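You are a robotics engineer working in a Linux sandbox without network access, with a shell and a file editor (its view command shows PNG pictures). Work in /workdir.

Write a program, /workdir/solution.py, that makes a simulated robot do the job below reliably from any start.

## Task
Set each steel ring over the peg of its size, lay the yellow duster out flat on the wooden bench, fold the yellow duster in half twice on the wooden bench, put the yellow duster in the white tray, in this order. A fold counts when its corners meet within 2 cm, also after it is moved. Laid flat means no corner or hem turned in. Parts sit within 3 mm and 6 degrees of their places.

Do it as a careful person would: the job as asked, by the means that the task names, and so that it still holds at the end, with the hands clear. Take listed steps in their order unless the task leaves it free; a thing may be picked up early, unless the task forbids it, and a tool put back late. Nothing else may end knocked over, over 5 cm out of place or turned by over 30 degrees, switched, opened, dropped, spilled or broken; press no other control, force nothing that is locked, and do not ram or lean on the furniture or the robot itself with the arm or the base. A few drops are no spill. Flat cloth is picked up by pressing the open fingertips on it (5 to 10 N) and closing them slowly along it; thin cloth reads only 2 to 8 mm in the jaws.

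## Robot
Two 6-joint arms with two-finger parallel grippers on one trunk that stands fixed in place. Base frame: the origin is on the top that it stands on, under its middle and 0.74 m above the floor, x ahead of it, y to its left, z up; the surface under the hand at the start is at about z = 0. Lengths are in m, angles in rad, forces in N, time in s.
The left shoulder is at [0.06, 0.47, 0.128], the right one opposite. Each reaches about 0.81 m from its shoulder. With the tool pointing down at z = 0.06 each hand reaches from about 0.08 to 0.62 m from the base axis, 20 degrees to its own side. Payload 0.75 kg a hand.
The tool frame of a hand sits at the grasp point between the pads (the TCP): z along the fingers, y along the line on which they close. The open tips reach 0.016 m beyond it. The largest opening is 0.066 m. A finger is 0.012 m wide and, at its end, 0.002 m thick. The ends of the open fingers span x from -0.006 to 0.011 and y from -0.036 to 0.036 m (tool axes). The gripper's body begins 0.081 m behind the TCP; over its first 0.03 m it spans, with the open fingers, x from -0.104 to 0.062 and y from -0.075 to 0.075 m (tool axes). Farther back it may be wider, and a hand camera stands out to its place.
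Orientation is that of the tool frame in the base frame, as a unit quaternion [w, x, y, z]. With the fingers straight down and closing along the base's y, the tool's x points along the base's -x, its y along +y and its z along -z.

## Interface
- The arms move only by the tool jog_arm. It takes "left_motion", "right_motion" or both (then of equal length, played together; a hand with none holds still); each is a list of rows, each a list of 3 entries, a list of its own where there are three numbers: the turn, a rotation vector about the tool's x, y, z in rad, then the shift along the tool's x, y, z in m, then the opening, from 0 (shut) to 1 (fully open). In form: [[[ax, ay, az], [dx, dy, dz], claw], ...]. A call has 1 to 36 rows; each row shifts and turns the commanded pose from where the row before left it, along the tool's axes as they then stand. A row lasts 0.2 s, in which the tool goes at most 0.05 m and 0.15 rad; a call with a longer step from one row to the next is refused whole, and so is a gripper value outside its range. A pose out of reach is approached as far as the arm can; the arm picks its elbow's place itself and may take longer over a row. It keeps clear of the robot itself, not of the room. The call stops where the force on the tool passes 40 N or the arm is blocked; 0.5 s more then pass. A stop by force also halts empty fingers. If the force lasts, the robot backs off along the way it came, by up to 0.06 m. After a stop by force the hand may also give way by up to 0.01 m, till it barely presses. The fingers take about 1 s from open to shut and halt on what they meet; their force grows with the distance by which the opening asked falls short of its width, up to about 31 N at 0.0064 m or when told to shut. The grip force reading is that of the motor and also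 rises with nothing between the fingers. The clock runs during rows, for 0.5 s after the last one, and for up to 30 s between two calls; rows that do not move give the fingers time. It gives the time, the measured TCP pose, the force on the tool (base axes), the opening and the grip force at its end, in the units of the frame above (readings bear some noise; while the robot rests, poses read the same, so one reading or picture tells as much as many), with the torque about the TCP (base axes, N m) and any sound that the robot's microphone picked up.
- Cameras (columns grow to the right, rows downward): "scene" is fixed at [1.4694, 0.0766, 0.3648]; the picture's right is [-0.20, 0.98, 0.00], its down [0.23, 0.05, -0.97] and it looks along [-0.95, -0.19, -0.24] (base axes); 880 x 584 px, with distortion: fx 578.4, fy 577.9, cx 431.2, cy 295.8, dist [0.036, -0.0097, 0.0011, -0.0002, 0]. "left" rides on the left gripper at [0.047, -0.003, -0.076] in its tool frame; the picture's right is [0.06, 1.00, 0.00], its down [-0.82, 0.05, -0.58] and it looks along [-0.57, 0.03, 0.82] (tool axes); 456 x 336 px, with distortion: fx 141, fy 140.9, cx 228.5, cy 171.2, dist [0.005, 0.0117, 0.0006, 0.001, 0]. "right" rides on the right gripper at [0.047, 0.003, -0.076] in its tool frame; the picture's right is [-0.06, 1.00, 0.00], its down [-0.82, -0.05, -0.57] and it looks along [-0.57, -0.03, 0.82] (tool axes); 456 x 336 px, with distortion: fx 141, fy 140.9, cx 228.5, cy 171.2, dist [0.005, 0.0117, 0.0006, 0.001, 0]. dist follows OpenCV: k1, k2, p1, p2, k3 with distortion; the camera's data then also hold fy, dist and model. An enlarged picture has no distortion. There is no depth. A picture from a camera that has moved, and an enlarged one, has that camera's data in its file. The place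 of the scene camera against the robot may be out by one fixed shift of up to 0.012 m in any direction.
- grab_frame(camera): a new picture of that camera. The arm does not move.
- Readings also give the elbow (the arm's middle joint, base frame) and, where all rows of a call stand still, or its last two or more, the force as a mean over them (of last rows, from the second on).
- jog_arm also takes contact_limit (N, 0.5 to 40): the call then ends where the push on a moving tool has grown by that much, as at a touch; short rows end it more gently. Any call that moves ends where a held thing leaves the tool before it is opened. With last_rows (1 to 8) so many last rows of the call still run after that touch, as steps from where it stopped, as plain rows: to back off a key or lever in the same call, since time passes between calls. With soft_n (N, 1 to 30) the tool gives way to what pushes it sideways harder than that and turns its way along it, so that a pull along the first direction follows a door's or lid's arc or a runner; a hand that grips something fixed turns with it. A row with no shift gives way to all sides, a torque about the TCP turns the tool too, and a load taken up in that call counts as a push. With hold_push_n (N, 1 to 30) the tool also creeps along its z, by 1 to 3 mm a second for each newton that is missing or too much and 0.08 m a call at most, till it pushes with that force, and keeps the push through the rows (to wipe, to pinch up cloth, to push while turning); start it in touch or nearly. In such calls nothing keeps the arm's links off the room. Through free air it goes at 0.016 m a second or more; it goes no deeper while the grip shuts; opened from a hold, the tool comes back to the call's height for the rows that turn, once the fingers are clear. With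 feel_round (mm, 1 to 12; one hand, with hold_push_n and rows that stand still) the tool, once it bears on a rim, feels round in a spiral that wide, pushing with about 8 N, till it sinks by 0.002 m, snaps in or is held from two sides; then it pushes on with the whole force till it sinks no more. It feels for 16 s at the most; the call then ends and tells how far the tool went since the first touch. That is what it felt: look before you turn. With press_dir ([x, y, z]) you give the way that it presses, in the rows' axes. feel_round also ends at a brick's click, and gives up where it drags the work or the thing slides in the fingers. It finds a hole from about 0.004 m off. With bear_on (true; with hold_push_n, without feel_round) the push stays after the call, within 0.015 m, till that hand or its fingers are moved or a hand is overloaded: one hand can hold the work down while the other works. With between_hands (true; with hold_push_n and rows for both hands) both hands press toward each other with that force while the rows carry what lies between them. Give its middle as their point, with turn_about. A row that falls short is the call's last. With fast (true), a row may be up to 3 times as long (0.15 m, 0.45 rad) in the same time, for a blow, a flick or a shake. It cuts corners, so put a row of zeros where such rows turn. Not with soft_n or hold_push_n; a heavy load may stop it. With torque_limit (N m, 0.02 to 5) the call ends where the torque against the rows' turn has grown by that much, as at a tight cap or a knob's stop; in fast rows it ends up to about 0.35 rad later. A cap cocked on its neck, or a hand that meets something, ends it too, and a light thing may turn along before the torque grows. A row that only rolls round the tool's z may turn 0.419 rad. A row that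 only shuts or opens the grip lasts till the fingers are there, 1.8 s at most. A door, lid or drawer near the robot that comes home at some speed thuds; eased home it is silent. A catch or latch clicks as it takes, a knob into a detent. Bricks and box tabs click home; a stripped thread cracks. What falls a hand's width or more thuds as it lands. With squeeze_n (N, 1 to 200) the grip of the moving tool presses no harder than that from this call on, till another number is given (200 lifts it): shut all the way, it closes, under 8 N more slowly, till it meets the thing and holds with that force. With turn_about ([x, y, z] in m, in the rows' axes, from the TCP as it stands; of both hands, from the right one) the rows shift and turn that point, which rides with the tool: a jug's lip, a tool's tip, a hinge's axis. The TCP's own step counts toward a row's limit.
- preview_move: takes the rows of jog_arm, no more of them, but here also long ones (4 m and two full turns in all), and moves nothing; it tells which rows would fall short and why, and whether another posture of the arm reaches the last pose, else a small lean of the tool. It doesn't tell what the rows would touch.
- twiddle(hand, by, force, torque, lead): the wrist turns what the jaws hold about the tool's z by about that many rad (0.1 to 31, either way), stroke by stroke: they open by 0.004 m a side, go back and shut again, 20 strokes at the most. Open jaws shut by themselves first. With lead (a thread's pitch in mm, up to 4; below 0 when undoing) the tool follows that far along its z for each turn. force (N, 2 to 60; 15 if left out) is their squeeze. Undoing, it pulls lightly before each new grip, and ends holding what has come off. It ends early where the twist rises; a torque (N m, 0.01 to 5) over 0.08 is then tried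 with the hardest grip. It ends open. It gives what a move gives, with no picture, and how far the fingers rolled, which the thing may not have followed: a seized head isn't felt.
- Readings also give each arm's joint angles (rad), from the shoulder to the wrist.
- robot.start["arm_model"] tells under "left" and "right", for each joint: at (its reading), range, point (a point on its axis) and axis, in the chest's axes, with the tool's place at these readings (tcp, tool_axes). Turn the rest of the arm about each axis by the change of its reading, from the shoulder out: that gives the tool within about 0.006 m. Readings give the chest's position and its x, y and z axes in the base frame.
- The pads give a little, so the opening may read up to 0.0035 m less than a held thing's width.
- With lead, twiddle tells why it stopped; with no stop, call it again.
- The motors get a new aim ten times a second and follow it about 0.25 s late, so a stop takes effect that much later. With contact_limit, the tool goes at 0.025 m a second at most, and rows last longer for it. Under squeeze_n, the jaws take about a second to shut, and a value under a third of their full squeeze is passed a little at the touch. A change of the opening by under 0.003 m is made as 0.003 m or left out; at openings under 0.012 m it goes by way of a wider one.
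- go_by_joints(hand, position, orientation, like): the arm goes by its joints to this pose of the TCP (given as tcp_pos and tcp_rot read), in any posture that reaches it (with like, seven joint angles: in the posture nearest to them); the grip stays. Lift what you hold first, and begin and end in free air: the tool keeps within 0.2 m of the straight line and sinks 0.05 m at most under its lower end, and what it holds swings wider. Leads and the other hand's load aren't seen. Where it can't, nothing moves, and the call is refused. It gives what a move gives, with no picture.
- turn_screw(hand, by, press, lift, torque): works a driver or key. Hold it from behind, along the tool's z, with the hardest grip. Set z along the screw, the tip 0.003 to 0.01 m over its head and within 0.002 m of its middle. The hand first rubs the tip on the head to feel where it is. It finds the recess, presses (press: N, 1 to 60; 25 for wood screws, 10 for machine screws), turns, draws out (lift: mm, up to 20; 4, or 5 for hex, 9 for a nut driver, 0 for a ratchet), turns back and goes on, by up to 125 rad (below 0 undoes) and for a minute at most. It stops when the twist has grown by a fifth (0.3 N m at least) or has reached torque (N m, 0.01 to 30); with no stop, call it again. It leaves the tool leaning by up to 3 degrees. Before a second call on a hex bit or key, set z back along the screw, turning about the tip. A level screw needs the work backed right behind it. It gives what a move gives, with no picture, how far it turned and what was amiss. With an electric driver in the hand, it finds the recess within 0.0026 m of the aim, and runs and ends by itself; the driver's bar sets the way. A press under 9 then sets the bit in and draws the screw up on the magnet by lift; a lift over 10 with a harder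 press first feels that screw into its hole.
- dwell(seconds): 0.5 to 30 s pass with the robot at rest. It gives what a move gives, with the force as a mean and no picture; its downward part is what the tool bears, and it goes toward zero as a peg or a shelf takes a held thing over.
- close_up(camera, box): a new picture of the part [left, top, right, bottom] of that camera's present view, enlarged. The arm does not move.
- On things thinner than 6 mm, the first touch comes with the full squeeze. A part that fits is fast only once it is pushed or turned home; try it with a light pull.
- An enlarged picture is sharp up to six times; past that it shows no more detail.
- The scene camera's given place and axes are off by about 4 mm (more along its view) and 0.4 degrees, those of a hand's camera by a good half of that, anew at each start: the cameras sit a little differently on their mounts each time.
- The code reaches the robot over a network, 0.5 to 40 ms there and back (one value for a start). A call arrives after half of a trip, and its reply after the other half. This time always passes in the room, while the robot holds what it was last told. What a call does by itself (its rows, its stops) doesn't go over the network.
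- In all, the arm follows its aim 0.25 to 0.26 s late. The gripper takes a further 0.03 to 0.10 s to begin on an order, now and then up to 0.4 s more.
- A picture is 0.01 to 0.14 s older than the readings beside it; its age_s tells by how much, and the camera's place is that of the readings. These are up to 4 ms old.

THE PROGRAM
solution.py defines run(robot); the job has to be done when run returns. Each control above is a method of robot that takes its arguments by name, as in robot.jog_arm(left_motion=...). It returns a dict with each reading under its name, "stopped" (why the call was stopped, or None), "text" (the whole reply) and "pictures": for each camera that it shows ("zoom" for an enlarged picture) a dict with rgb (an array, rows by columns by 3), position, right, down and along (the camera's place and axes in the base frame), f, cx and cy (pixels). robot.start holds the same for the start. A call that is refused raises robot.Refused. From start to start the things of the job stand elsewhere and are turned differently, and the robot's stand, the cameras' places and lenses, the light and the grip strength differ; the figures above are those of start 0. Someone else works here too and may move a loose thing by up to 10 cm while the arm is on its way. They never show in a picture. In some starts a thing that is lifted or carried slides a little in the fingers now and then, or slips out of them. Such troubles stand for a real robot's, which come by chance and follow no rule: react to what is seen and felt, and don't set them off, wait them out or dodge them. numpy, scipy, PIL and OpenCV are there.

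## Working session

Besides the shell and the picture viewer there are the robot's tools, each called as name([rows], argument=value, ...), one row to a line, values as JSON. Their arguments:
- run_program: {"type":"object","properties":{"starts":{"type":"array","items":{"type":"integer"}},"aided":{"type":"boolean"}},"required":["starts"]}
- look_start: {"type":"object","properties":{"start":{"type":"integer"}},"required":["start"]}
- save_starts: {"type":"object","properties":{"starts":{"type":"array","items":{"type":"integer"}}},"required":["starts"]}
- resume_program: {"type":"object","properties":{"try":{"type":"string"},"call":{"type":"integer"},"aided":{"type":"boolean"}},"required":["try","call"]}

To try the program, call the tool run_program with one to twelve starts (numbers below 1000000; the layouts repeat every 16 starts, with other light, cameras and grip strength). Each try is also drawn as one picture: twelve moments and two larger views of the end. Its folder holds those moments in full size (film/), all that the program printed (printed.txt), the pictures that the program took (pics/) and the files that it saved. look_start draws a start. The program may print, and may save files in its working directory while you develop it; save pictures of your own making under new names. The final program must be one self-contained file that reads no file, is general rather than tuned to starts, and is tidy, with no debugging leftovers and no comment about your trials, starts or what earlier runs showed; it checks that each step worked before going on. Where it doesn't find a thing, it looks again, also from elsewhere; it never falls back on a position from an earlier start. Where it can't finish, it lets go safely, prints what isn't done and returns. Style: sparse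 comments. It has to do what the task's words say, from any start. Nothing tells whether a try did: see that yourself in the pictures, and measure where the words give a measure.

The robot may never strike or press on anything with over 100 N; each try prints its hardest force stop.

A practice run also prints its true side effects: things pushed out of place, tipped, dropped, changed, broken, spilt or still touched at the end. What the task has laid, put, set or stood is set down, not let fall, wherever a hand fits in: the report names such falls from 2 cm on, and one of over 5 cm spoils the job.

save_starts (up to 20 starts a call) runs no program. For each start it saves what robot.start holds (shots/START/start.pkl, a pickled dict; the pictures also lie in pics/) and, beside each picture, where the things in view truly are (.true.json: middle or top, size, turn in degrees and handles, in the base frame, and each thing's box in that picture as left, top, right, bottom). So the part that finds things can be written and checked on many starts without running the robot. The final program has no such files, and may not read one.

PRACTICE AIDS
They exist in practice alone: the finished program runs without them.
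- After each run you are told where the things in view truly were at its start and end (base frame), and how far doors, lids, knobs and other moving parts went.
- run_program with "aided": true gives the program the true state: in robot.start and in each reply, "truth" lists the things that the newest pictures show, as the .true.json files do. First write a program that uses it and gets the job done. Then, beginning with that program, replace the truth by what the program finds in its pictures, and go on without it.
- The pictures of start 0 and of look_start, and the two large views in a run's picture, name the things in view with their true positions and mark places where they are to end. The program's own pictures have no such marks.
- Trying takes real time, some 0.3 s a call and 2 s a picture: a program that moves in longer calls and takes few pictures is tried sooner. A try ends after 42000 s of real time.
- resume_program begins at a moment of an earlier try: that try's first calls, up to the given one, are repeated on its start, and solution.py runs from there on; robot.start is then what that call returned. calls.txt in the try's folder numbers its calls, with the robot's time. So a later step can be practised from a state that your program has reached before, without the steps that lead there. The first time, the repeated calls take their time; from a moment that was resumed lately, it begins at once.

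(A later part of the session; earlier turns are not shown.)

run_program(starts=[224,225,226,227,228,229,230,231,232,233,234,235])

```text
start 224: the program ran to its end; ended at 711 s after 533 calls; force stops 0; side effects: none; picture: runs/034_start224/film.png
truly, at the start (base frame, m): eight millimetre setting ring middle [0.262, -0.141, 0.007], turned -117.0 degrees; twelve millimetre setting ring middle [0.474, -0.058, 0.007], turned 151.0 degrees; sixteen millimetre setting ring middle [0.505, -0.175, 0.017], turned 74.0 degrees; twenty millimetre setting ring middle [0.585, 0.052, 0.007], turned -152.0 degrees; twenty-four millimetre setting ring middle [0.37, -0.119, 0.017], turned 113.0 degrees; thirty millimetre setting ring middle [0.652, -0.19, 0.017], turned 75.0 degrees; yellow duster middle [0.49, 0.115, 0.019], its own corners [[0.46, 0.045, 0.001], [0.412, 0.153, 0.001], [0.454, 0.189, 0.001], [0.581, 0.144, 0.001]], 23% lying open; wooden bench top [0.335, -0.05, 0.0], turned 90.0 degrees; white tray top [0.584, 0.359, 0.003], turned 91.0 degrees; blue t-shirt middle [0.338, -0.522, 0.044], its own corners (two of the hem, then the upper outer ends) [[0.33, -0.428, 0.003], [0.356, -0.532, 0.002], [0.209, -0.441, 0.012], [0.397, -0.453, 0.001]], the middle of its top edge [0.306, -0.632, 0.005], 12% lying open; duster tray middle [0.584, 0.359, 0.011], turned 91.0 degrees; ring stand middle [0.53, -0.3, 0.027], turned 90.0 degrees
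truly, at the end (base frame, m): eight millimetre setting ring middle [0.664, -0.303, 0.033], turned -170.0 degrees; twelve millimetre setting ring middle [0.623, -0.303, 0.033], turned 104.0 degrees; sixteen millimetre setting ring middle [0.577, -0.302, 0.033], turned 64.0 degrees; twenty millimetre setting ring middle [0.527, -0.302, 0.033], turned 110.0 degrees; twenty-four millimetre setting ring middle [0.471, -0.303, 0.033], turned 85.0 degrees; thirty millimetre setting ring middle [0.411, -0.303, 0.033], turned 76.0 degrees; yellow duster middle [0.579, 0.367, 0.007], its own corners [[0.502, 0.31, 0.01], [0.502, 0.305, 0.007], [0.502, 0.301, 0.005], [0.501, 0.306, 0.005]], 26% lying open; wooden bench top [0.335, -0.05, 0.0], turned 90.0 degrees; white tray top [0.584, 0.359, 0.003], turned 91.0 degrees; blue t-shirt middle [0.338, -0.522, 0.044], its own corners (two of the hem, then the upper outer ends) [[0.33, -0.428, 0.003], [0.356, -0.532, 0.002], [0.209, -0.441, 0.012], [0.397, -0.453, 0.001]], the middle of its top edge [0.306, -0.632, 0.005], 12% lying open; ring stand middle [0.529, -0.303, 0.027], turned 90.0 degrees; red kit board middle [0.53, -0.22, 0.008], turned 90.0 degrees; duster tray middle [0.584, 0.359, 0.011], turned 91.0 degrees
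Trying again: no second corner shows
The corners look 12 mm apart after the first fold.
The corners look 9 mm apart after the second fold.
The corners look 9 mm apart after the second fold.
The corners look 8 mm apart in the tray.
The job is done.

start 225: the program ran to its end; ended at 548 s after 416 calls; force stops 0; side effects: none; picture: runs/034_start225/film.png
truly, at the start (base frame, m): eight millimetre setting ring middle [0.706, -0.071, 0.007], turned -20.0 degrees; twelve millimetre setting ring middle [0.714, -0.162, 0.007], turned 120.0 degrees; sixteen millimetre setting ring middle [0.546, -0.191, 0.017], turned -34.0 degrees; twenty millimetre setting ring middle [0.369, -0.235, 0.017], turned 174.0 degrees; twenty-four millimetre setting ring middle [0.433, -0.091, 0.013], turned -27.0 degrees; thirty millimetre setting ring middle [0.617, -0.052, 0.007], turned -29.0 degrees; yellow duster middle [0.513, 0.066, 0.019], its own corners [[0.511, -0.01, 0.002], [0.43, 0.081, 0.004], [0.46, 0.119, 0.001], [0.616, 0.117, 0.001]], 27% lying open; wooden bench top [0.335, -0.05, 0.0], turned 90.0 degrees; white tray top [0.585, 0.37, 0.003], turned 90.0 degrees; blue t-shirt middle [0.338, -0.522, 0.044], its own corners (two of the hem, then the upper outer ends) [[0.33, -0.428, 0.003], [0.356, -0.532, 0.002], [0.209, -0.441, 0.012], [0.397, -0.453, 0.001]], the middle of its top edge [0.306, -0.632, 0.005], 12% lying open; ring stand middle [0.53, -0.3, 0.027], turned 90.0 degrees
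truly, at the end (base frame, m): eight millimetre setting ring middle [0.663, -0.3, 0.033], turned -29.0 degrees; twelve millimetre setting ring middle [0.623, -0.3, 0.033], turned 138.0 degrees; sixteen millimetre setting ring middle [0.577, -0.3, 0.033], turned -38.0 degrees; twenty millimetre setting ring middle [0.526, -0.3, 0.033], turned 146.0 degrees; twenty-four millimetre setting ring middle [0.472, -0.3, 0.033], turned -93.0 degrees; thirty millimetre setting ring middle [0.41, -0.3, 0.033], turned -34.0 degrees; yellow duster middle [0.582, 0.38, 0.007], its own corners [[0.508, 0.311, 0.005], [0.508, 0.317, 0.005], [0.511, 0.315, 0.01], [0.507, 0.315, 0.005]], 25% lying open; wooden bench top [0.335, -0.05, 0.0], turned 90.0 degrees; white tray top [0.585, 0.37, 0.003], turned 90.0 degrees; blue t-shirt middle [0.338, -0.522, 0.044], its own corners (two of the hem, then the upper outer ends) [[0.33, -0.428, 0.003], [0.356, -0.532, 0.002], [0.209, -0.441, 0.012], [0.397, -0.453, 0.001]], the middle of its top edge [0.306, -0.632, 0.005], 12% lying open; ring stand middle [0.529, -0.3, 0.027], turned 90.0 degrees; red kit board middle [0.53, -0.22, 0.008], turned 90.0 degrees; duster tray middle [0.585, 0.37, 0.011], turned 90.0 degrees
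Trying again: the 30 mm ring slipped out
The corners look 13 mm apart after the first fold.
The corners look 13 mm apart after the second fold.
The corners look 5 mm apart after the second fold.
The corners look 6 mm apart in the tray.
The job is done.

start 226: the program ran to its end; ended at 535 s after 413 calls; force stops 0; side effects: none; picture: runs/034_start226/film.png
truly, at the start (base frame, m): eight millimetre setting ring middle [0.318, -0.146, 0.007], turned 92.0 degrees; twelve millimetre setting ring middle [0.398, -0.037, 0.007], turned 13.0 degrees; sixteen millimetre setting ring middle [0.528, -0.225, 0.017], turned 167.0 degrees; twenty millimetre setting ring middle [0.564, 0.033, 0.007], turned -179.0 degrees; twenty-four millimetre setting ring middle [0.322, -0.228, 0.007], turned 113.0 degrees; thirty millimetre setting ring middle [0.643, -0.116, 0.017], turned 28.0 degrees; yellow duster middle [0.515, 0.151, 0.019], its own corners [[0.504, 0.07, 0.001], [0.43, 0.158, 0.001], [0.437, 0.196, 0.002], [0.581, 0.165, 0.001]], 26% lying open; wooden bench top [0.335, -0.05, 0.0], turned 90.0 degrees; white tray top [0.601, 0.35, 0.003], turned 88.0 degrees; red kit board middle [0.53, -0.22, 0.008], turned 90.0 degrees; duster tray middle [0.601, 0.35, 0.011], turned 88.0 degrees; ring stand middle [0.53, -0.3, 0.027], turned 90.0 degrees
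truly, at the end (base frame, m): eight millimetre setting ring middle [0.664, -0.299, 0.033], turned 61.0 degrees; twelve millimetre setting ring middle [0.623, -0.299, 0.033], turned -66.0 degrees; sixteen millimetre setting ring middle [0.578, -0.299, 0.033], turned 154.0 degrees; twenty millimetre setting ring middle [0.527, -0.3, 0.033], turned 111.0 degrees; twenty-four millimetre setting ring middle [0.472, -0.299, 0.033], turned 89.0 degrees; thirty millimetre setting ring middle [0.411, -0.3, 0.033], turned 23.0 degrees; yellow duster middle [0.6, 0.363, 0.007], its own corners [[0.544, 0.284, 0.005], [0.537, 0.291, 0.014], [0.541, 0.284, 0.006], [0.543, 0.281, 0.006]], 25% lying open; wooden bench top [0.335, -0.05, 0.0], turned 90.0 degrees; white tray top [0.601, 0.35, 0.003], turned 88.0 degrees; blue t-shirt middle [0.338, -0.522, 0.044], its own corners (two of the hem, then the upper outer ends) [[0.33, -0.428, 0.003], [0.356, -0.532, 0.002], [0.209, -0.441, 0.012], [0.397, -0.453, 0.001]], the middle of its top edge [0.306, -0.632, 0.005], 12% lying open; ring stand middle [0.53, -0.3, 0.027], turned 90.0 degrees; red kit board middle [0.53, -0.22, 0.008], turned 90.0 degrees; duster tray middle [0.601, 0.35, 0.011], turned 88.0 degrees
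Trying again: the 12 mm ring slipped out
Trying again: the 20 mm ring was not gripped well
The corners look 4 mm apart after the first fold.
The corners look 10 mm apart after the second fold.
The corners look 10 mm apart after the second fold.
The corners look 11 mm apart in the tray.
The job is done.

start 227: the program ran to its end; ended at 2056 s after 1403 calls; force stops 0; side effects: none; picture: runs/034_start227/film.png
truly, at the start (base frame, m): eight millimetre setting ring middle [0.412, -0.162, 0.017], turned -168.0 degrees; twelve millimetre setting ring middle [0.309, -0.157, 0.007], turned -54.0 degrees; sixteen millimetre setting ring middle [0.501, -0.196, 0.017], turned 138.0 degrees; twenty millimetre setting ring middle [0.386, -0.215, 0.017], turned 16.0 degrees; twenty-four millimetre setting ring middle [0.61, -0.133, 0.017], turned -127.0 degrees; thirty millimetre setting ring middle [0.486, -0.066, 0.007], turned -170.0 degrees; yellow duster middle [0.55, 0.092, 0.018], its own corners [[0.541, 0.021, 0.001], [0.464, 0.101, 0.013], [0.48, 0.149, 0.008], [0.614, 0.119, 0.001]], 26% lying open; wooden bench top [0.335, -0.05, 0.0], turned 90.0 degrees; white tray top [0.603, 0.338, 0.003], turned 88.0 degrees; red kit board middle [0.53, -0.22, 0.008], turned 90.0 degrees; duster tray middle [0.603, 0.338, 0.011], turned 88.0 degrees; ring stand middle [0.53, -0.3, 0.027], turned 90.0 degrees
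truly, at the end (base frame, m): eight millimetre setting ring middle [0.664, -0.299, 0.033], turned 165.0 degrees; twelve millimetre setting ring middle [0.624, -0.3, 0.033], turned -80.0 degrees; sixteen millimetre setting ring middle [0.578, -0.299, 0.033], turned 115.0 degrees; twenty millimetre setting ring middle [0.527, -0.299, 0.033], turned -2.0 degrees; twenty-four millimetre setting ring middle [0.472, -0.299, 0.033], turned -131.0 degrees; thirty millimetre setting ring middle [0.411, -0.299, 0.033], turned 173.0 degrees; yellow duster middle [0.601, 0.356, 0.009], its own corners [[0.539, 0.277, 0.005], [0.535, 0.284, 0.005], [0.534, 0.286, 0.005], [0.54, 0.283, 0.013]], 25% lying open; wooden bench top [0.335, -0.05, 0.0], turned 90.0 degrees; white tray top [0.603, 0.338, 0.003], turned 88.0 degrees; blue t-shirt middle [0.338, -0.522, 0.044], its own corners (two of the hem, then the upper outer ends) [[0.33, -0.428, 0.003], [0.356, -0.532, 0.002], [0.209, -0.441, 0.012], [0.397, -0.453, 0.001]], the middle of its top edge [0.306, -0.632, 0.005], 12% lying open; ring stand middle [0.53, -0.299, 0.027], turned 90.0 degrees; red kit board middle [0.53, -0.22, 0.008], turned 90.0 degrees; duster tray middle [0.603, 0.338, 0.011], turned 88.0 degrees
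Trying again: the 16 mm ring slipped out
The corners look 18 mm apart after the first fold.
The corners look 29 mm apart after the first fold.
The corners look 29 mm apart after the first fold.
The corners look 3 mm apart after the first fold.
The corners look 14 mm apart after the second fold.
The corners look 6 mm apart after the second fold.
The corners look 10 mm apart in the tray.
The job is done.

start 228: the program ran to its end; ended at 2378 s after 1694 calls; force stops 1, the hardest at 45 N; side effects: none; picture: runs/034_start228/film.png
truly, at the start (base frame, m): eight millimetre setting ring middle [0.284, -0.188, 0.007], turned 145.0 degrees; twelve millimetre setting ring middle [0.633, -0.164, 0.017], turned 148.0 degrees; sixteen millimetre setting ring middle [0.533, -0.197, 0.017], turned -2.0 degrees; twenty millimetre setting ring middle [0.242, -0.123, 0.007], turned -78.0 degrees; twenty-four millimetre setting ring middle [0.486, -0.087, 0.013], turned 134.0 degrees; thirty millimetre setting ring middle [0.67, -0.087, 0.013], turned -87.0 degrees; yellow duster middle [0.544, 0.089, 0.016], its own corners [[0.541, 0.022, 0.002], [0.463, 0.101, 0.012], [0.469, 0.167, 0.001], [0.638, 0.136, 0.001]], 29% lying open; wooden bench top [0.335, -0.05, 0.0], turned 90.0 degrees; white tray top [0.597, 0.349, 0.003], turned 88.0 degrees; blue t-shirt middle [0.338, -0.522, 0.044], its own corners (two of the hem, then the upper outer ends) [[0.33, -0.428, 0.003], [0.356, -0.532, 0.002], [0.209, -0.441, 0.012], [0.397, -0.453, 0.001]], the middle of its top edge [0.306, -0.632, 0.005], 12% lying open; duster tray middle [0.597, 0.349, 0.011], turned 88.0 degrees; ring stand middle [0.53, -0.3, 0.027], turned 90.0 degrees
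truly, at the end (base frame, m): eight millimetre setting ring middle [0.657, -0.293, 0.033], turned 111.0 degrees; twelve millimetre setting ring middle [0.617, -0.296, 0.033], turned 142.0 degrees; sixteen millimetre setting ring middle [0.521, -0.205, 0.017], turned 2.0 degrees; twenty millimetre setting ring middle [0.521, -0.304, 0.033], turned -111.0 degrees; twenty-four millimetre setting ring middle [0.466, -0.309, 0.033], turned 65.0 degrees; thirty millimetre setting ring middle [0.259, -0.032, 0.007], turned -110.0 degrees; yellow duster middle [0.598, 0.368, 0.008], its own corners [[0.528, 0.298, 0.006], [0.529, 0.302, 0.011], [0.53, 0.294, 0.011], [0.53, 0.298, 0.012]], 26% lying open; wooden bench top [0.335, -0.05, 0.0], turned 90.0 degrees; white tray top [0.597, 0.349, 0.003], turned 88.0 degrees; blue t-shirt middle [0.338, -0.522, 0.044], its own corners (two of the hem, then the upper outer ends) [[0.33, -0.428, 0.003], [0.356, -0.532, 0.002], [0.209, -0.441, 0.012], [0.397, -0.453, 0.001]], the middle of its top edge [0.306, -0.632, 0.005], 12% lying open; ring stand middle [0.524, -0.304, 0.027], turned 95.0 degrees; red kit board middle [0.519, -0.228, 0.008], turned 94.0 degrees; duster tray middle [0.597, 0.349, 0.011], turned 88.0 degrees
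Trying again: the 16 mm ring is not where it was
Trying again: the 30 mm ring was not gripped well
Trying again: the 30 mm peg is not where it was
Trying again: the 30 mm ring is not where it was
Trying again: the 16 mm ring was not gripped well
Trying again: the 16 mm ring was not gripped well
Trying again: the 16 mm ring was not gripped well
Trying again: the 16 mm ring was not gripped well
Trying again: the 16 mm ring was not gripped well
Trying again: the 16 mm ring was not gripped well
Trying again: the 16 mm ring was not gripped well
Trying again: the 16 mm ring was not gripped well
Trying again: the 16 mm ring was not gripped well
Trying again: the 16 mm ring was not gripped well
Trying again: the 16 mm ring was not gripped well
Trying again: the 16 mm ring was not gripped well
Trying again: the 16 mm ring was not gripped well
Trying again: the 16 mm ring was not gripped well
Trying again: the 16 mm ring was not gripped well
Trying again: the 16 mm ring was not gripped well
Trying again: the 16 mm ring was not gripped well
Trying again: the 16 mm ring was not gripped well
Trying again: the 16 mm ring was not gripped well
Trying again: the 16 mm ring was not gripped well
Trying again: the 16 mm ring was not gripped well
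Trying again: the 16 mm ring was not gripped well
Trying again: the 16 mm ring was not gripped well
The corners look 36 mm apart after the first fold.
The corners look 35 mm apart after the first fold.
The corners look 24 mm apart after the first fold.
The corners look 41 mm apart after the first fold.
The corners look 10 mm apart after the first fold.
The corners look 10 mm apart after the second fold.
The corners look 7 mm apart after the second fold.
The corners look 4 mm apart in the tray.
Not done: the 30 mm ring is not on its peg; the 16 mm ring is not on its peg

start 229: the program ran to its end; ended at 582 s after 446 calls; force stops 0; side effects: none; picture: runs/034_start229/film.png
truly, at the start (base frame, m): eight millimetre setting ring middle [0.354, -0.206, 0.012], turned -87.0 degrees; twelve millimetre setting ring middle [0.697, -0.095, 0.013], turned -168.0 degrees; sixteen millimetre setting ring middle [0.492, -0.226, 0.017], turned -1.0 degrees; twenty millimetre setting ring middle [0.432, -0.047, 0.007], turned 108.0 degrees; twenty-four millimetre setting ring middle [0.424, -0.149, 0.017], turned -120.0 degrees; thirty millimetre setting ring middle [0.626, -0.216, 0.017], turned -20.0 degrees; yellow duster middle [0.566, 0.126, 0.018], its own corners [[0.563, 0.046, 0.001], [0.479, 0.121, 0.001], [0.493, 0.181, 0.001], [0.649, 0.192, 0.001]], 28% lying open; wooden bench top [0.335, -0.05, 0.0], turned 90.0 degrees; white tray top [0.591, 0.347, 0.003], turned 87.0 degrees; blue t-shirt middle [0.338, -0.522, 0.044], its own corners (two of the hem, then the upper outer ends) [[0.33, -0.428, 0.003], [0.356, -0.532, 0.002], [0.209, -0.441, 0.012], [0.397, -0.453, 0.001]], the middle of its top edge [0.306, -0.632, 0.005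], 12% lying open; duster tray middle [0.591, 0.347, 0.011], turned 87.0 degrees; hardened washer middle [0.48, 0.325, -0.18], turned 90.0 degrees; bolt jig middle [0.465, 0.17, -0.177], turned 90.0 degrees; hardened washer middle [0.48, 0.39, -0.18], turned 90.0 degrees; beige kit board middle [0.395, 0.17, -0.189], turned 90.0 degrees; ring stand middle [0.53, -0.3, 0.027], turned 90.0 degrees
truly, at the end (base frame, m): eight millimetre setting ring middle [0.663, -0.3, 0.033], turned 150.0 degrees; twelve millimetre setting ring middle [0.622, -0.3, 0.033], turned 151.0 degrees; sixteen millimetre setting ring middle [0.577, -0.3, 0.033], turned -14.0 degrees; twenty millimetre setting ring middle [0.526, -0.3, 0.033], turned 72.0 degrees; twenty-four millimetre setting ring middle [0.471, -0.3, 0.033], turned -138.0 degrees; thirty millimetre setting ring middle [0.41, -0.299, 0.033], turned -17.0 degrees; yellow duster middle [0.606, 0.363, 0.007], its own corners [[0.557, 0.282, 0.005], [0.554, 0.281, 0.008], [0.558, 0.274, 0.008], [0.554, 0.28, 0.007]], 25% lying open; wooden bench top [0.335, -0.05, 0.0], turned 90.0 degrees; white tray top [0.591, 0.347, 0.003], turned 87.0 degrees; blue t-shirt middle [0.338, -0.522, 0.044], its own corners (two of the hem, then the upper outer ends) [[0.33, -0.428, 0.003], [0.356, -0.532, 0.002], [0.209, -0.441, 0.012], [0.397, -0.453, 0.001]], the middle of its top edge [0.306, -0.632, 0.005], 12% lying open; ring stand middle [0.529, -0.3, 0.027], turned 90.0 degrees; red kit board middle [0.53, -0.22, 0.008], turned 90.0 degrees; duster tray middle [0.591, 0.347, 0.011], turned 87.0 degrees; hardened washer middle [0.48, 0.325, -0.18], turned 90.0 degrees; hardened washer middle [0.48, 0.39, -0.18], turned 90.0 degrees
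The corners look 8 mm apart after the first fold.
The corners look 12 mm apart after the second fold.
The corners look 7 mm apart after the second fold.
The corners look 7 mm apart in the tray.
The job is done.

start 230: the program ran to its end; ended at 791 s after 579 calls; force stops 0; side effects: none; picture: runs/034_start230/film.png
truly, at the start (base frame, m): eight millimetre setting ring middle [0.467, -0.077, 0.007], turned -161.0 degrees; twelve millimetre setting ring middle [0.404, -0.193, 0.017], turned 119.0 degrees; sixteen millimetre setting ring middle [0.515, -0.215, 0.017], turned -84.0 degrees; twenty millimetre setting ring middle [0.323, -0.266, 0.007], turned -115.0 degrees; twenty-four millimetre setting ring middle [0.355, -0.115, 0.014], turned -1.0 degrees; thirty millimetre setting ring middle [0.676, -0.068, 0.007], turned 132.0 degrees; yellow duster middle [0.585, 0.099, 0.018], its own corners [[0.582, 0.039, 0.001], [0.505, 0.114, 0.023], [0.518, 0.163, 0.001], [0.648, 0.107, 0.003]], 23% lying open; wooden bench top [0.335, -0.05, 0.0], turned 90.0 degrees; white tray top [0.593, 0.353, 0.003], turned 89.0 degrees; duster tray middle [0.593, 0.353, 0.011], turned 89.0 degrees; red kit board middle [0.53, -0.22, 0.008], turned 90.0 degrees; ring stand middle [0.53, -0.3, 0.027], turned 90.0 degrees; beige kit board middle [0.395, 0.17, -0.189], turned 90.0 degrees
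truly, at the end (base frame, m): eight millimetre setting ring middle [0.663, -0.3, 0.033], turned 153.0 degrees; twelve millimetre setting ring middle [0.623, -0.3, 0.033], turned 104.0 degrees; sixteen millimetre setting ring middle [0.577, -0.299, 0.033], turned -95.0 degrees; twenty millimetre setting ring middle [0.527, -0.299, 0.033], turned -129.0 degrees; twenty-four millimetre setting ring middle [0.471, -0.3, 0.033], turned 22.0 degrees; thirty millimetre setting ring middle [0.41, -0.3, 0.033], turned 115.0 degrees; yellow duster middle [0.582, 0.374, 0.007], its own corners [[0.504, 0.315, 0.006], [0.504, 0.312, 0.011], [0.502, 0.314, 0.012], [0.509, 0.317, 0.015]], 26% lying open; wooden bench top [0.335, -0.05, 0.0], turned 90.0 degrees; white tray top [0.593, 0.353, 0.003], turned 89.0 degrees; blue t-shirt middle [0.338, -0.522, 0.044], its own corners (two of the hem, then the upper outer ends) [[0.33, -0.428, 0.003], [0.356, -0.532, 0.002], [0.209, -0.441, 0.012], [0.397, -0.453, 0.001]], the middle of its top edge [0.306, -0.632, 0.005], 12% lying open; ring stand middle [0.529, -0.3, 0.027], turned 90.0 degrees; red kit board middle [0.53, -0.22, 0.008], turned 90.0 degrees; duster tray middle [0.593, 0.353, 0.011], turned 89.0 degrees
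The corners look 24 mm apart after the first fold.
The corners look 8 mm apart after the first fold.
The corners look 14 mm apart after the second fold.
The corners look 6 mm apart after the second fold.
The corners look 9 mm apart in the tray.
The job is done.

start 231: the program ran to its end; ended at 1089 s after 771 calls; force stops 0; side effects: none; picture: runs/034_start231/film.png
truly, at the start (base frame, m): eight millimetre setting ring middle [0.464, -0.198, 0.017], turned -150.0 degrees; twelve millimetre setting ring middle [0.688, -0.231, 0.017], turned -68.0 degrees; sixteen millimetre setting ring middle [0.542, -0.191, 0.017], turned -29.0 degrees; twenty millimetre setting ring middle [0.38, -0.135, 0.017], turned -128.0 degrees; twenty-four millimetre setting ring middle [0.466, -0.077, 0.007], turned 33.0 degrees; thirty millimetre setting ring middle [0.664, -0.139, 0.017], turned -76.0 degrees; yellow duster middle [0.492, 0.07, 0.018], its own corners [[0.483, -0.016, 0.001], [0.403, 0.088, 0.002], [0.43, 0.113, 0.012], [0.552, 0.102, 0.003]], 24% lying open; wooden bench top [0.335, -0.05, 0.0], turned 90.0 degrees; white tray top [0.593, 0.354, 0.003], turned 88.0 degrees; blue t-shirt middle [0.338, -0.522, 0.044], its own corners (two of the hem, then the upper outer ends) [[0.33, -0.428, 0.003], [0.356, -0.532, 0.002], [0.209, -0.441, 0.012], [0.397, -0.453, 0.001]], the middle of its top edge [0.306, -0.632, 0.005], 12% lying open; duster tray middle [0.593, 0.354, 0.011], turned 88.0 degrees; beige kit board middle [0.395, 0.17, -0.189], turned 90.0 degrees; ring stand middle [0.53, -0.3, 0.027], turned 90.0 degrees
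truly, at the end (base frame, m): eight millimetre setting ring middle [0.663, -0.3, 0.033], turned -165.0 degrees; twelve millimetre setting ring middle [0.622, -0.3, 0.033], turned -81.0 degrees; sixteen millimetre setting ring middle [0.577, -0.3, 0.033], turned -38.0 degrees; twenty millimetre setting ring middle [0.526, -0.3, 0.033], turned -157.0 degrees; twenty-four millimetre setting ring middle [0.471, -0.3, 0.033], turned -9.0 degrees; thirty millimetre setting ring middle [0.41, -0.3, 0.033], turned -79.0 degrees; yellow duster middle [0.581, 0.379, 0.008], its own corners [[0.491, 0.329, 0.006], [0.495, 0.337, 0.012], [0.497, 0.332, 0.005], [0.495, 0.333, 0.005]], 26% lying open; wooden bench top [0.335, -0.05, 0.0], turned 90.0 degrees; white tray top [0.593, 0.354, 0.003], turned 88.0 degrees; blue t-shirt middle [0.338, -0.522, 0.044], its own corners (two of the hem, then the upper outer ends) [[0.33, -0.428, 0.003], [0.356, -0.532, 0.002], [0.209, -0.441, 0.012], [0.397, -0.453, 0.001]], the middle of its top edge [0.306, -0.632, 0.005], 12% lying open; ring stand middle [0.529, -0.3, 0.027], turned 90.0 degrees; red kit board middle [0.53, -0.22, 0.008], turned 90.0 degrees; duster tray middle [0.593, 0.354, 0.011], turned 88.0 degrees
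Trying again: no second corner shows
Trying again: no second corner shows
The corners look 6 mm apart after the first fold.
The corners look 11 mm apart after the second fold.
The corners look 10 mm apart after the second fold.
The corners look 9 mm apart in the tray.
The job is done.

start 232: the program ran to its end; ended at 2749 s after 1851 calls; force stops 0; side effects: none; picture: runs/034_start232/film.png
truly, at the start (base frame, m): eight millimetre setting ring middle [0.689, -0.174, 0.017], turned 74.0 degrees; twelve millimetre setting ring middle [0.619, -0.003, 0.007], turned -25.0 degrees; sixteen millimetre setting ring middle [0.577, -0.184, 0.017], turned 68.0 degrees; twenty millimetre setting ring middle [0.438, -0.135, 0.017], turned -77.0 degrees; twenty-four millimetre setting ring middle [0.337, -0.156, 0.007], turned 20.0 degrees; thirty millimetre setting ring middle [0.396, -0.036, 0.007], turned -158.0 degrees; yellow duster middle [0.453, 0.097, 0.018], its own corners [[0.439, 0.032, 0.001], [0.391, 0.107, 0.001], [0.389, 0.165, 0.001], [0.525, 0.106, 0.001]], 24% lying open; wooden bench top [0.335, -0.05, 0.0], turned 90.0 degrees; white tray top [0.601, 0.358, 0.003], turned 94.0 degrees; blue t-shirt middle [0.338, -0.522, 0.044], its own corners (two of the hem, then the upper outer ends) [[0.33, -0.428, 0.003], [0.356, -0.532, 0.002], [0.209, -0.441, 0.012], [0.397, -0.453, 0.001]], the middle of its top edge [0.306, -0.632, 0.005], 12% lying open; duster tray middle [0.601, 0.358, 0.011], turned 94.0 degrees; ring stand middle [0.53, -0.3, 0.027], turned 90.0 degrees
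truly, at the end (base frame, m): eight millimetre setting ring middle [0.663, -0.3, 0.033], turned 62.0 degrees; twelve millimetre setting ring middle [0.623, -0.299, 0.033], turned -46.0 degrees; sixteen millimetre setting ring middle [0.577, -0.299, 0.033], turned 58.0 degrees; twenty millimetre setting ring middle [0.526, -0.299, 0.033], turned -99.0 degrees; twenty-four millimetre setting ring middle [0.471, -0.299, 0.033], turned 15.0 degrees; thirty millimetre setting ring middle [0.41, -0.299, 0.033], turned 176.0 degrees; yellow duster middle [0.276, 0.072, 0.002], its own corners [[0.43, 0.213, 0.001], [0.415, -0.074, 0.001], [0.123, -0.073, 0.007], [0.136, 0.221, 0.008]], 100% lying open; wooden bench top [0.335, -0.05, 0.0], turned 90.0 degrees; white tray top [0.601, 0.358, 0.003], turned 94.0 degrees; blue t-shirt middle [0.338, -0.522, 0.044], its own corners (two of the hem, then the upper outer ends) [[0.33, -0.428, 0.003], [0.356, -0.532, 0.002], [0.209, -0.441, 0.012], [0.397, -0.453, 0.001]], the middle of its top edge [0.306, -0.632, 0.005], 12% lying open; ring stand middle [0.529, -0.299, 0.027], turned 90.0 degrees; red kit board middle [0.53, -0.22, 0.008], turned 90.0 degrees; duster tray middle [0.601, 0.358, 0.011], turned 94.0 degrees
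The corners look 16 mm apart after the first fold.
The corners look 16 mm apart after the second fold.
The corners look 17 mm apart after the second fold.
The corners look 18 mm apart in the tray.
Trying again: the duster is not to be seen
The corners look 31 mm apart after the first fold.
Trying again: no second corner shows
Trying again: no second corner shows
The corners look 27 mm apart after the first fold.
Trying again: no second corner shows
Not done: the duster does not lie folded in the tray

start 233: the program ran to its end; ended at 2729 s after 1854 calls; force stops 0; side effects: none; picture: runs/034_start233/film.png
truly, at the start (base frame, m): eight millimetre setting ring middle [0.493, 0.039, 0.007], turned -57.0 degrees; twelve millimetre setting ring middle [0.39, 0.089, 0.007], turned -12.0 degrees; sixteen millimetre setting ring middle [0.496, -0.118, 0.017], turned 165.0 degrees; twenty millimetre setting ring middle [0.261, -0.034, 0.007], turned 90.0 degrees; twenty-four millimetre setting ring middle [0.346, -0.029, 0.013], turned -42.0 degrees; thirty millimetre setting ring middle [0.648, 0.038, 0.007], turned 31.0 degrees; yellow duster middle [0.5, 0.184, 0.018], its own corners [[0.486, 0.109, 0.001], [0.41, 0.197, 0.001], [0.433, 0.237, 0.003], [0.566, 0.216, 0.003]], 27% lying open; wooden bench top [0.335, 0.05, 0.0], turned 90.0 degrees; white tray top [0.597, 0.468, 0.003], turned 91.0 degrees; blue t-shirt middle [0.338, -0.422, 0.044], its own corners (two of the hem, then the upper outer ends) [[0.33, -0.328, 0.003], [0.356, -0.432, 0.002], [0.209, -0.341, 0.012], [0.397, -0.353, 0.001]], the middle of its top edge [0.306, -0.532, 0.005], 12% lying open; ring stand middle [0.53, -0.2, 0.027], turned 90.0 degrees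; red kit board middle [0.53, -0.12, 0.008], turned 90.0 degrees; duster tray middle [0.597, 0.468, 0.011], turned 91.0 degrees
truly, at the end (base frame, m): eight millimetre setting ring middle [0.663, -0.2, 0.033], turned -65.0 degrees; twelve millimetre setting ring middle [0.622, -0.2, 0.033], turned -47.0 degrees; sixteen millimetre setting ring middle [0.577, -0.2, 0.033], turned 161.0 degrees; twenty millimetre setting ring middle [0.527, -0.199, 0.033], turned 56.0 degrees; twenty-four millimetre setting ring middle [0.471, -0.199, 0.033], turned -15.0 degrees; thirty millimetre setting ring middle [0.41, -0.199, 0.033], turned -31.0 degrees; yellow duster middle [0.354, 0.528, 0.001], its own corners [[0.288, 0.376, 0.009], [0.28, 0.667, -0.009], [0.282, 0.672, -0.013], [0.291, 0.38, 0.001]], 50% lying open; wooden bench top [0.335, 0.05, 0.0], turned 90.0 degrees; white tray top [0.597, 0.468, 0.003], turned 91.0 degrees; blue t-shirt middle [0.338, -0.422, 0.044], its own corners (two of the hem, then the upper outer ends) [[0.33, -0.328, 0.003], [0.356, -0.432, 0.002], [0.209, -0.341, 0.012], [0.397, -0.353, 0.001]], the middle of its top edge [0.306, -0.532, 0.005], 12% lying open; ring stand middle [0.529, -0.2, 0.027], turned 90.0 degrees; red kit board middle [0.53, -0.12, 0.008], turned 90.0 degrees; duster tray middle [0.597, 0.468, 0.011], turned 91.0 degrees
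Trying again: no second corner shows
The corners look 9 mm apart after the first fold.
The corners look 24 mm apart after the second fold.
Trying again: no second corner shows
The corners look 10 mm apart after the first fold.
The corners look 28 mm apart after the second fold.
Trying again: a corner of the duster is not where it was
The corners look 8 mm apart after the first fold.
The corners look 38 mm apart after the second fold.
The corners look 6 mm apart after the first fold.
Not done: the duster does not lie folded in the tray

start 234: the program ran to its end; ended at 909 s after 736 calls; force stops 2, the hardest at 79 N; side effects: none; picture: runs/034_start234/film.png
truly, at the start (base frame, m): eight millimetre setting ring middle [0.617, -0.219, 0.017], turned 170.0 degrees; twelve millimetre setting ring middle [0.701, -0.162, 0.015], turned -145.0 degrees; sixteen millimetre setting ring middle [0.492, -0.186, 0.017], turned 7.0 degrees; twenty millimetre setting ring middle [0.33, -0.255, 0.007], turned -155.0 degrees; twenty-four millimetre setting ring middle [0.42, -0.088, 0.013], turned -69.0 degrees; thirty millimetre setting ring middle [0.563, -0.113, 0.017], turned 1.0 degrees; yellow duster middle [0.546, 0.135, 0.018], its own corners [[0.55, 0.054, 0.001], [0.462, 0.134, 0.005], [0.462, 0.184, 0.001], [0.656, 0.185, 0.001]], 28% lying open; wooden bench top [0.335, -0.05, 0.0], turned 90.0 degrees; white tray top [0.594, 0.389, 0.003], turned 91.0 degrees; red kit board middle [0.53, -0.22, 0.008], turned 90.0 degrees; ring stand middle [0.53, -0.3, 0.027], turned 90.0 degrees; duster tray middle [0.594, 0.389, 0.011], turned 91.0 degrees
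truly, at the end (base frame, m): eight millimetre setting ring middle [0.663, -0.3, 0.033], turned 151.0 degrees; twelve millimetre setting ring middle [0.701, -0.162, 0.015], turned -145.0 degrees; sixteen millimetre setting ring middle [0.577, -0.299, 0.033], turned -11.0 degrees; twenty millimetre setting ring middle [0.527, -0.299, 0.033], turned -170.0 degrees; twenty-four millimetre setting ring middle [0.472, -0.299, 0.033], turned -132.0 degrees; thirty millimetre setting ring middle [0.41, -0.299, 0.033], turned -8.0 degrees; yellow duster middle [0.592, 0.406, 0.007], its own corners [[0.53, 0.333, 0.005], [0.525, 0.341, 0.005], [0.521, 0.332, 0.008], [0.518, 0.337, 0.009]], 27% lying open; wooden bench top [0.335, -0.05, 0.0], turned 90.0 degrees; white tray top [0.594, 0.389, 0.003], turned 91.0 degrees; blue t-shirt middle [0.338, -0.522, 0.044], its own corners (two of the hem, then the upper outer ends) [[0.33, -0.428, 0.003], [0.356, -0.532, 0.002], [0.209, -0.441, 0.012], [0.397, -0.453, 0.001]], the middle of its top edge [0.306, -0.632, 0.005], 12% lying open; ring stand middle [0.529, -0.3, 0.027], turned 90.0 degrees; red kit board middle [0.53, -0.22, 0.008], turned 90.0 degrees; duster tray middle [0.594, 0.389, 0.011], turned 91.0 degrees; plated test nut middle [0.34, 0.405, -0.183], turned 90.0 degrees; plated test nut middle [0.41, 0.395, -0.183], turned 90.0 degrees; plated test nut middle [0.41, 0.46, -0.183], turned 90.0 degrees
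Trying again: the 12 mm ring is not where it was
Trying again: the 12 mm ring is not where it was
Trying again: the 12 mm ring is not where it was
Trying again: the 12 mm ring is not where it was
Trying again: the 12 mm ring is not where it was
Trying again: the 12 mm ring was not gripped well
Trying again: the 12 mm ring was not gripped well
Trying again: the 12 mm ring was not gripped well
Trying again: the 12 mm ring was not gripped well
Trying again: the 12 mm ring was not gripped well
Trying again: the 12 mm ring was not gripped well
Trying again: the 12 mm ring was not gripped well
Trying again: the 12 mm ring was not gripped well
Trying again: the 12 mm ring was not gripped well
Trying again: the 12 mm ring was not gripped well
Trying again: the 12 mm ring was not gripped well
Trying again: the 12 mm ring was not gripped well
Trying again: the 12 mm ring was not gripped well
Trying again: the 12 mm ring was not gripped well
Trying again: the 12 mm ring was not gripped well
Trying again: the 12 mm ring was not gripped well
Trying again: the 12 mm ring was not gripped well
Trying again: the 12 mm ring was not gripped well
Trying again: the 12 mm ring was not gripped well
Trying again: the 12 mm ring was not gripped well
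Trying again: the 12 mm ring was not gripped well
Trying again: the 12 mm ring was not gripped well
The corners look 14 mm apart after the first fold.
The corners look 16 mm apart after the second fold.
The corners look 11 mm apart after the second fold.
The corners look 8 mm apart in the tray.
Not done: the 12 mm ring is not on its peg

start 235: the program ran to its end; ended at 2731 s after 1809 calls; force stops 0; side effects: none; picture: runs/034_start235/film.png
truly, at the start (base frame, m): eight millimetre setting ring middle [0.322, -0.122, 0.007], turned -8.0 degrees; twelve millimetre setting ring middle [0.732, -0.223, 0.007], turned -33.0 degrees; sixteen millimetre setting ring middle [0.519, -0.2, 0.017], turned 149.0 degrees; twenty millimetre setting ring middle [0.425, -0.09, 0.013], turned 9.0 degrees; twenty-four millimetre setting ring middle [0.335, -0.227, 0.007], turned 82.0 degrees; thirty millimetre setting ring middle [0.565, -0.123, 0.017], turned -40.0 degrees; yellow duster middle [0.577, 0.086, 0.02], its own corners [[0.571, 0.008, 0.001], [0.49, 0.098, 0.001], [0.506, 0.135, 0.002], [0.693, 0.12, 0.001]], 26% lying open; wooden bench top [0.335, -0.05, 0.0], turned 90.0 degrees; white tray top [0.585, 0.354, 0.003], turned 93.0 degrees; blue t-shirt middle [0.338, -0.522, 0.044], its own corners (two of the hem, then the upper outer ends) [[0.33, -0.428, 0.003], [0.356, -0.532, 0.002], [0.209, -0.441, 0.012], [0.397, -0.453, 0.001]], the middle of its top edge [0.306, -0.632, 0.005], 12% lying open; duster tray middle [0.585, 0.354, 0.011], turned 93.0 degrees
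truly, at the end (base frame, m): eight millimetre setting ring middle [0.664, -0.299, 0.033], turned -40.0 degrees; twelve millimetre setting ring middle [0.623, -0.3, 0.033], turned -28.0 degrees; sixteen millimetre setting ring middle [0.578, -0.299, 0.033], turned 137.0 degrees; twenty millimetre setting ring middle [0.527, -0.299, 0.033], turned -64.0 degrees; twenty-four millimetre setting ring middle [0.472, -0.299, 0.033], turned 74.0 degrees; thirty millimetre setting ring middle [0.411, -0.299, 0.033], turned -50.0 degrees; yellow duster middle [0.354, 0.428, 0.001], its own corners [[0.289, 0.275, 0.002], [0.284, 0.572, -0.005], [0.282, 0.578, -0.006], [0.294, 0.297, 0.02]], 50% lying open; wooden bench top [0.335, -0.05, 0.0], turned 90.0 degrees; white tray top [0.585, 0.354, 0.003], turned 93.0 degrees; blue t-shirt middle [0.338, -0.522, 0.044], its own corners (two of the hem, then the upper outer ends) [[0.33, -0.428, 0.003], [0.356, -0.532, 0.002], [0.209, -0.441, 0.012], [0.397, -0.453, 0.001]], the middle of its top edge [0.306, -0.632, 0.005], 12% lying open; ring stand middle [0.53, -0.3, 0.027], turned 90.0 degrees; red kit board middle [0.53, -0.22, 0.008], turned 90.0 degrees; duster tray middle [0.585, 0.354, 0.011], turned 93.0 degrees
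Trying again: the 24 mm ring is not where it was
The corners look 20 mm apart after the first fold.
Trying again: the duster cannot be pinched there
The corners look 30 mm apart after the first fold.
The corners look 15 mm apart after the first fold.
The corners look 18 mm apart after the second fold.
The corners look 33 mm apart after the first fold.
The corners look 8 mm apart after the first fold.
The corners look 37 mm apart after the second fold.
The corners look 34 mm apart after the first fold.
Not done: the duster does not lie folded in the tray
```

```bash
cd /workdir && md5sum solution.py && ls runs/034_start228 | head; for s in 224 225 226 227 228 229 230 231 232 233 234 235; do echo $s $(ls runs/034_start$s/pics | wc -l) $(stat -c %y runs/034_start$s/film.png); done
```

```text
b188094fd53bb1700a55895ac11f91ea  solution.py
calls.txt
film
film.png
pics
printed.txt
solution.py
224 218 1970-01-01 00:00:00.000000000 +0000
225 190 1970-01-01 00:00:00.000000000 +0000
226 206 1970-01-01 00:00:00.000000000 +0000
227 544 1970-01-01 00:00:00.000000000 +0000
228 600 1970-01-01 00:00:00.000000000 +0000
229 200 1970-01-01 00:00:00.000000000 +0000
230 252 1970-01-01 00:00:00.000000000 +0000
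231 290 1970-01-01 00:00:00.000000000 +0000
232 706 1970-01-01 00:00:00.000000000 +0000
233 638 1970-01-01 00:00:00.000000000 +0000
234 388 1970-01-01 00:00:00.000000000 +0000
235 738 1970-01-01 00:00:00.000000000 +0000
```

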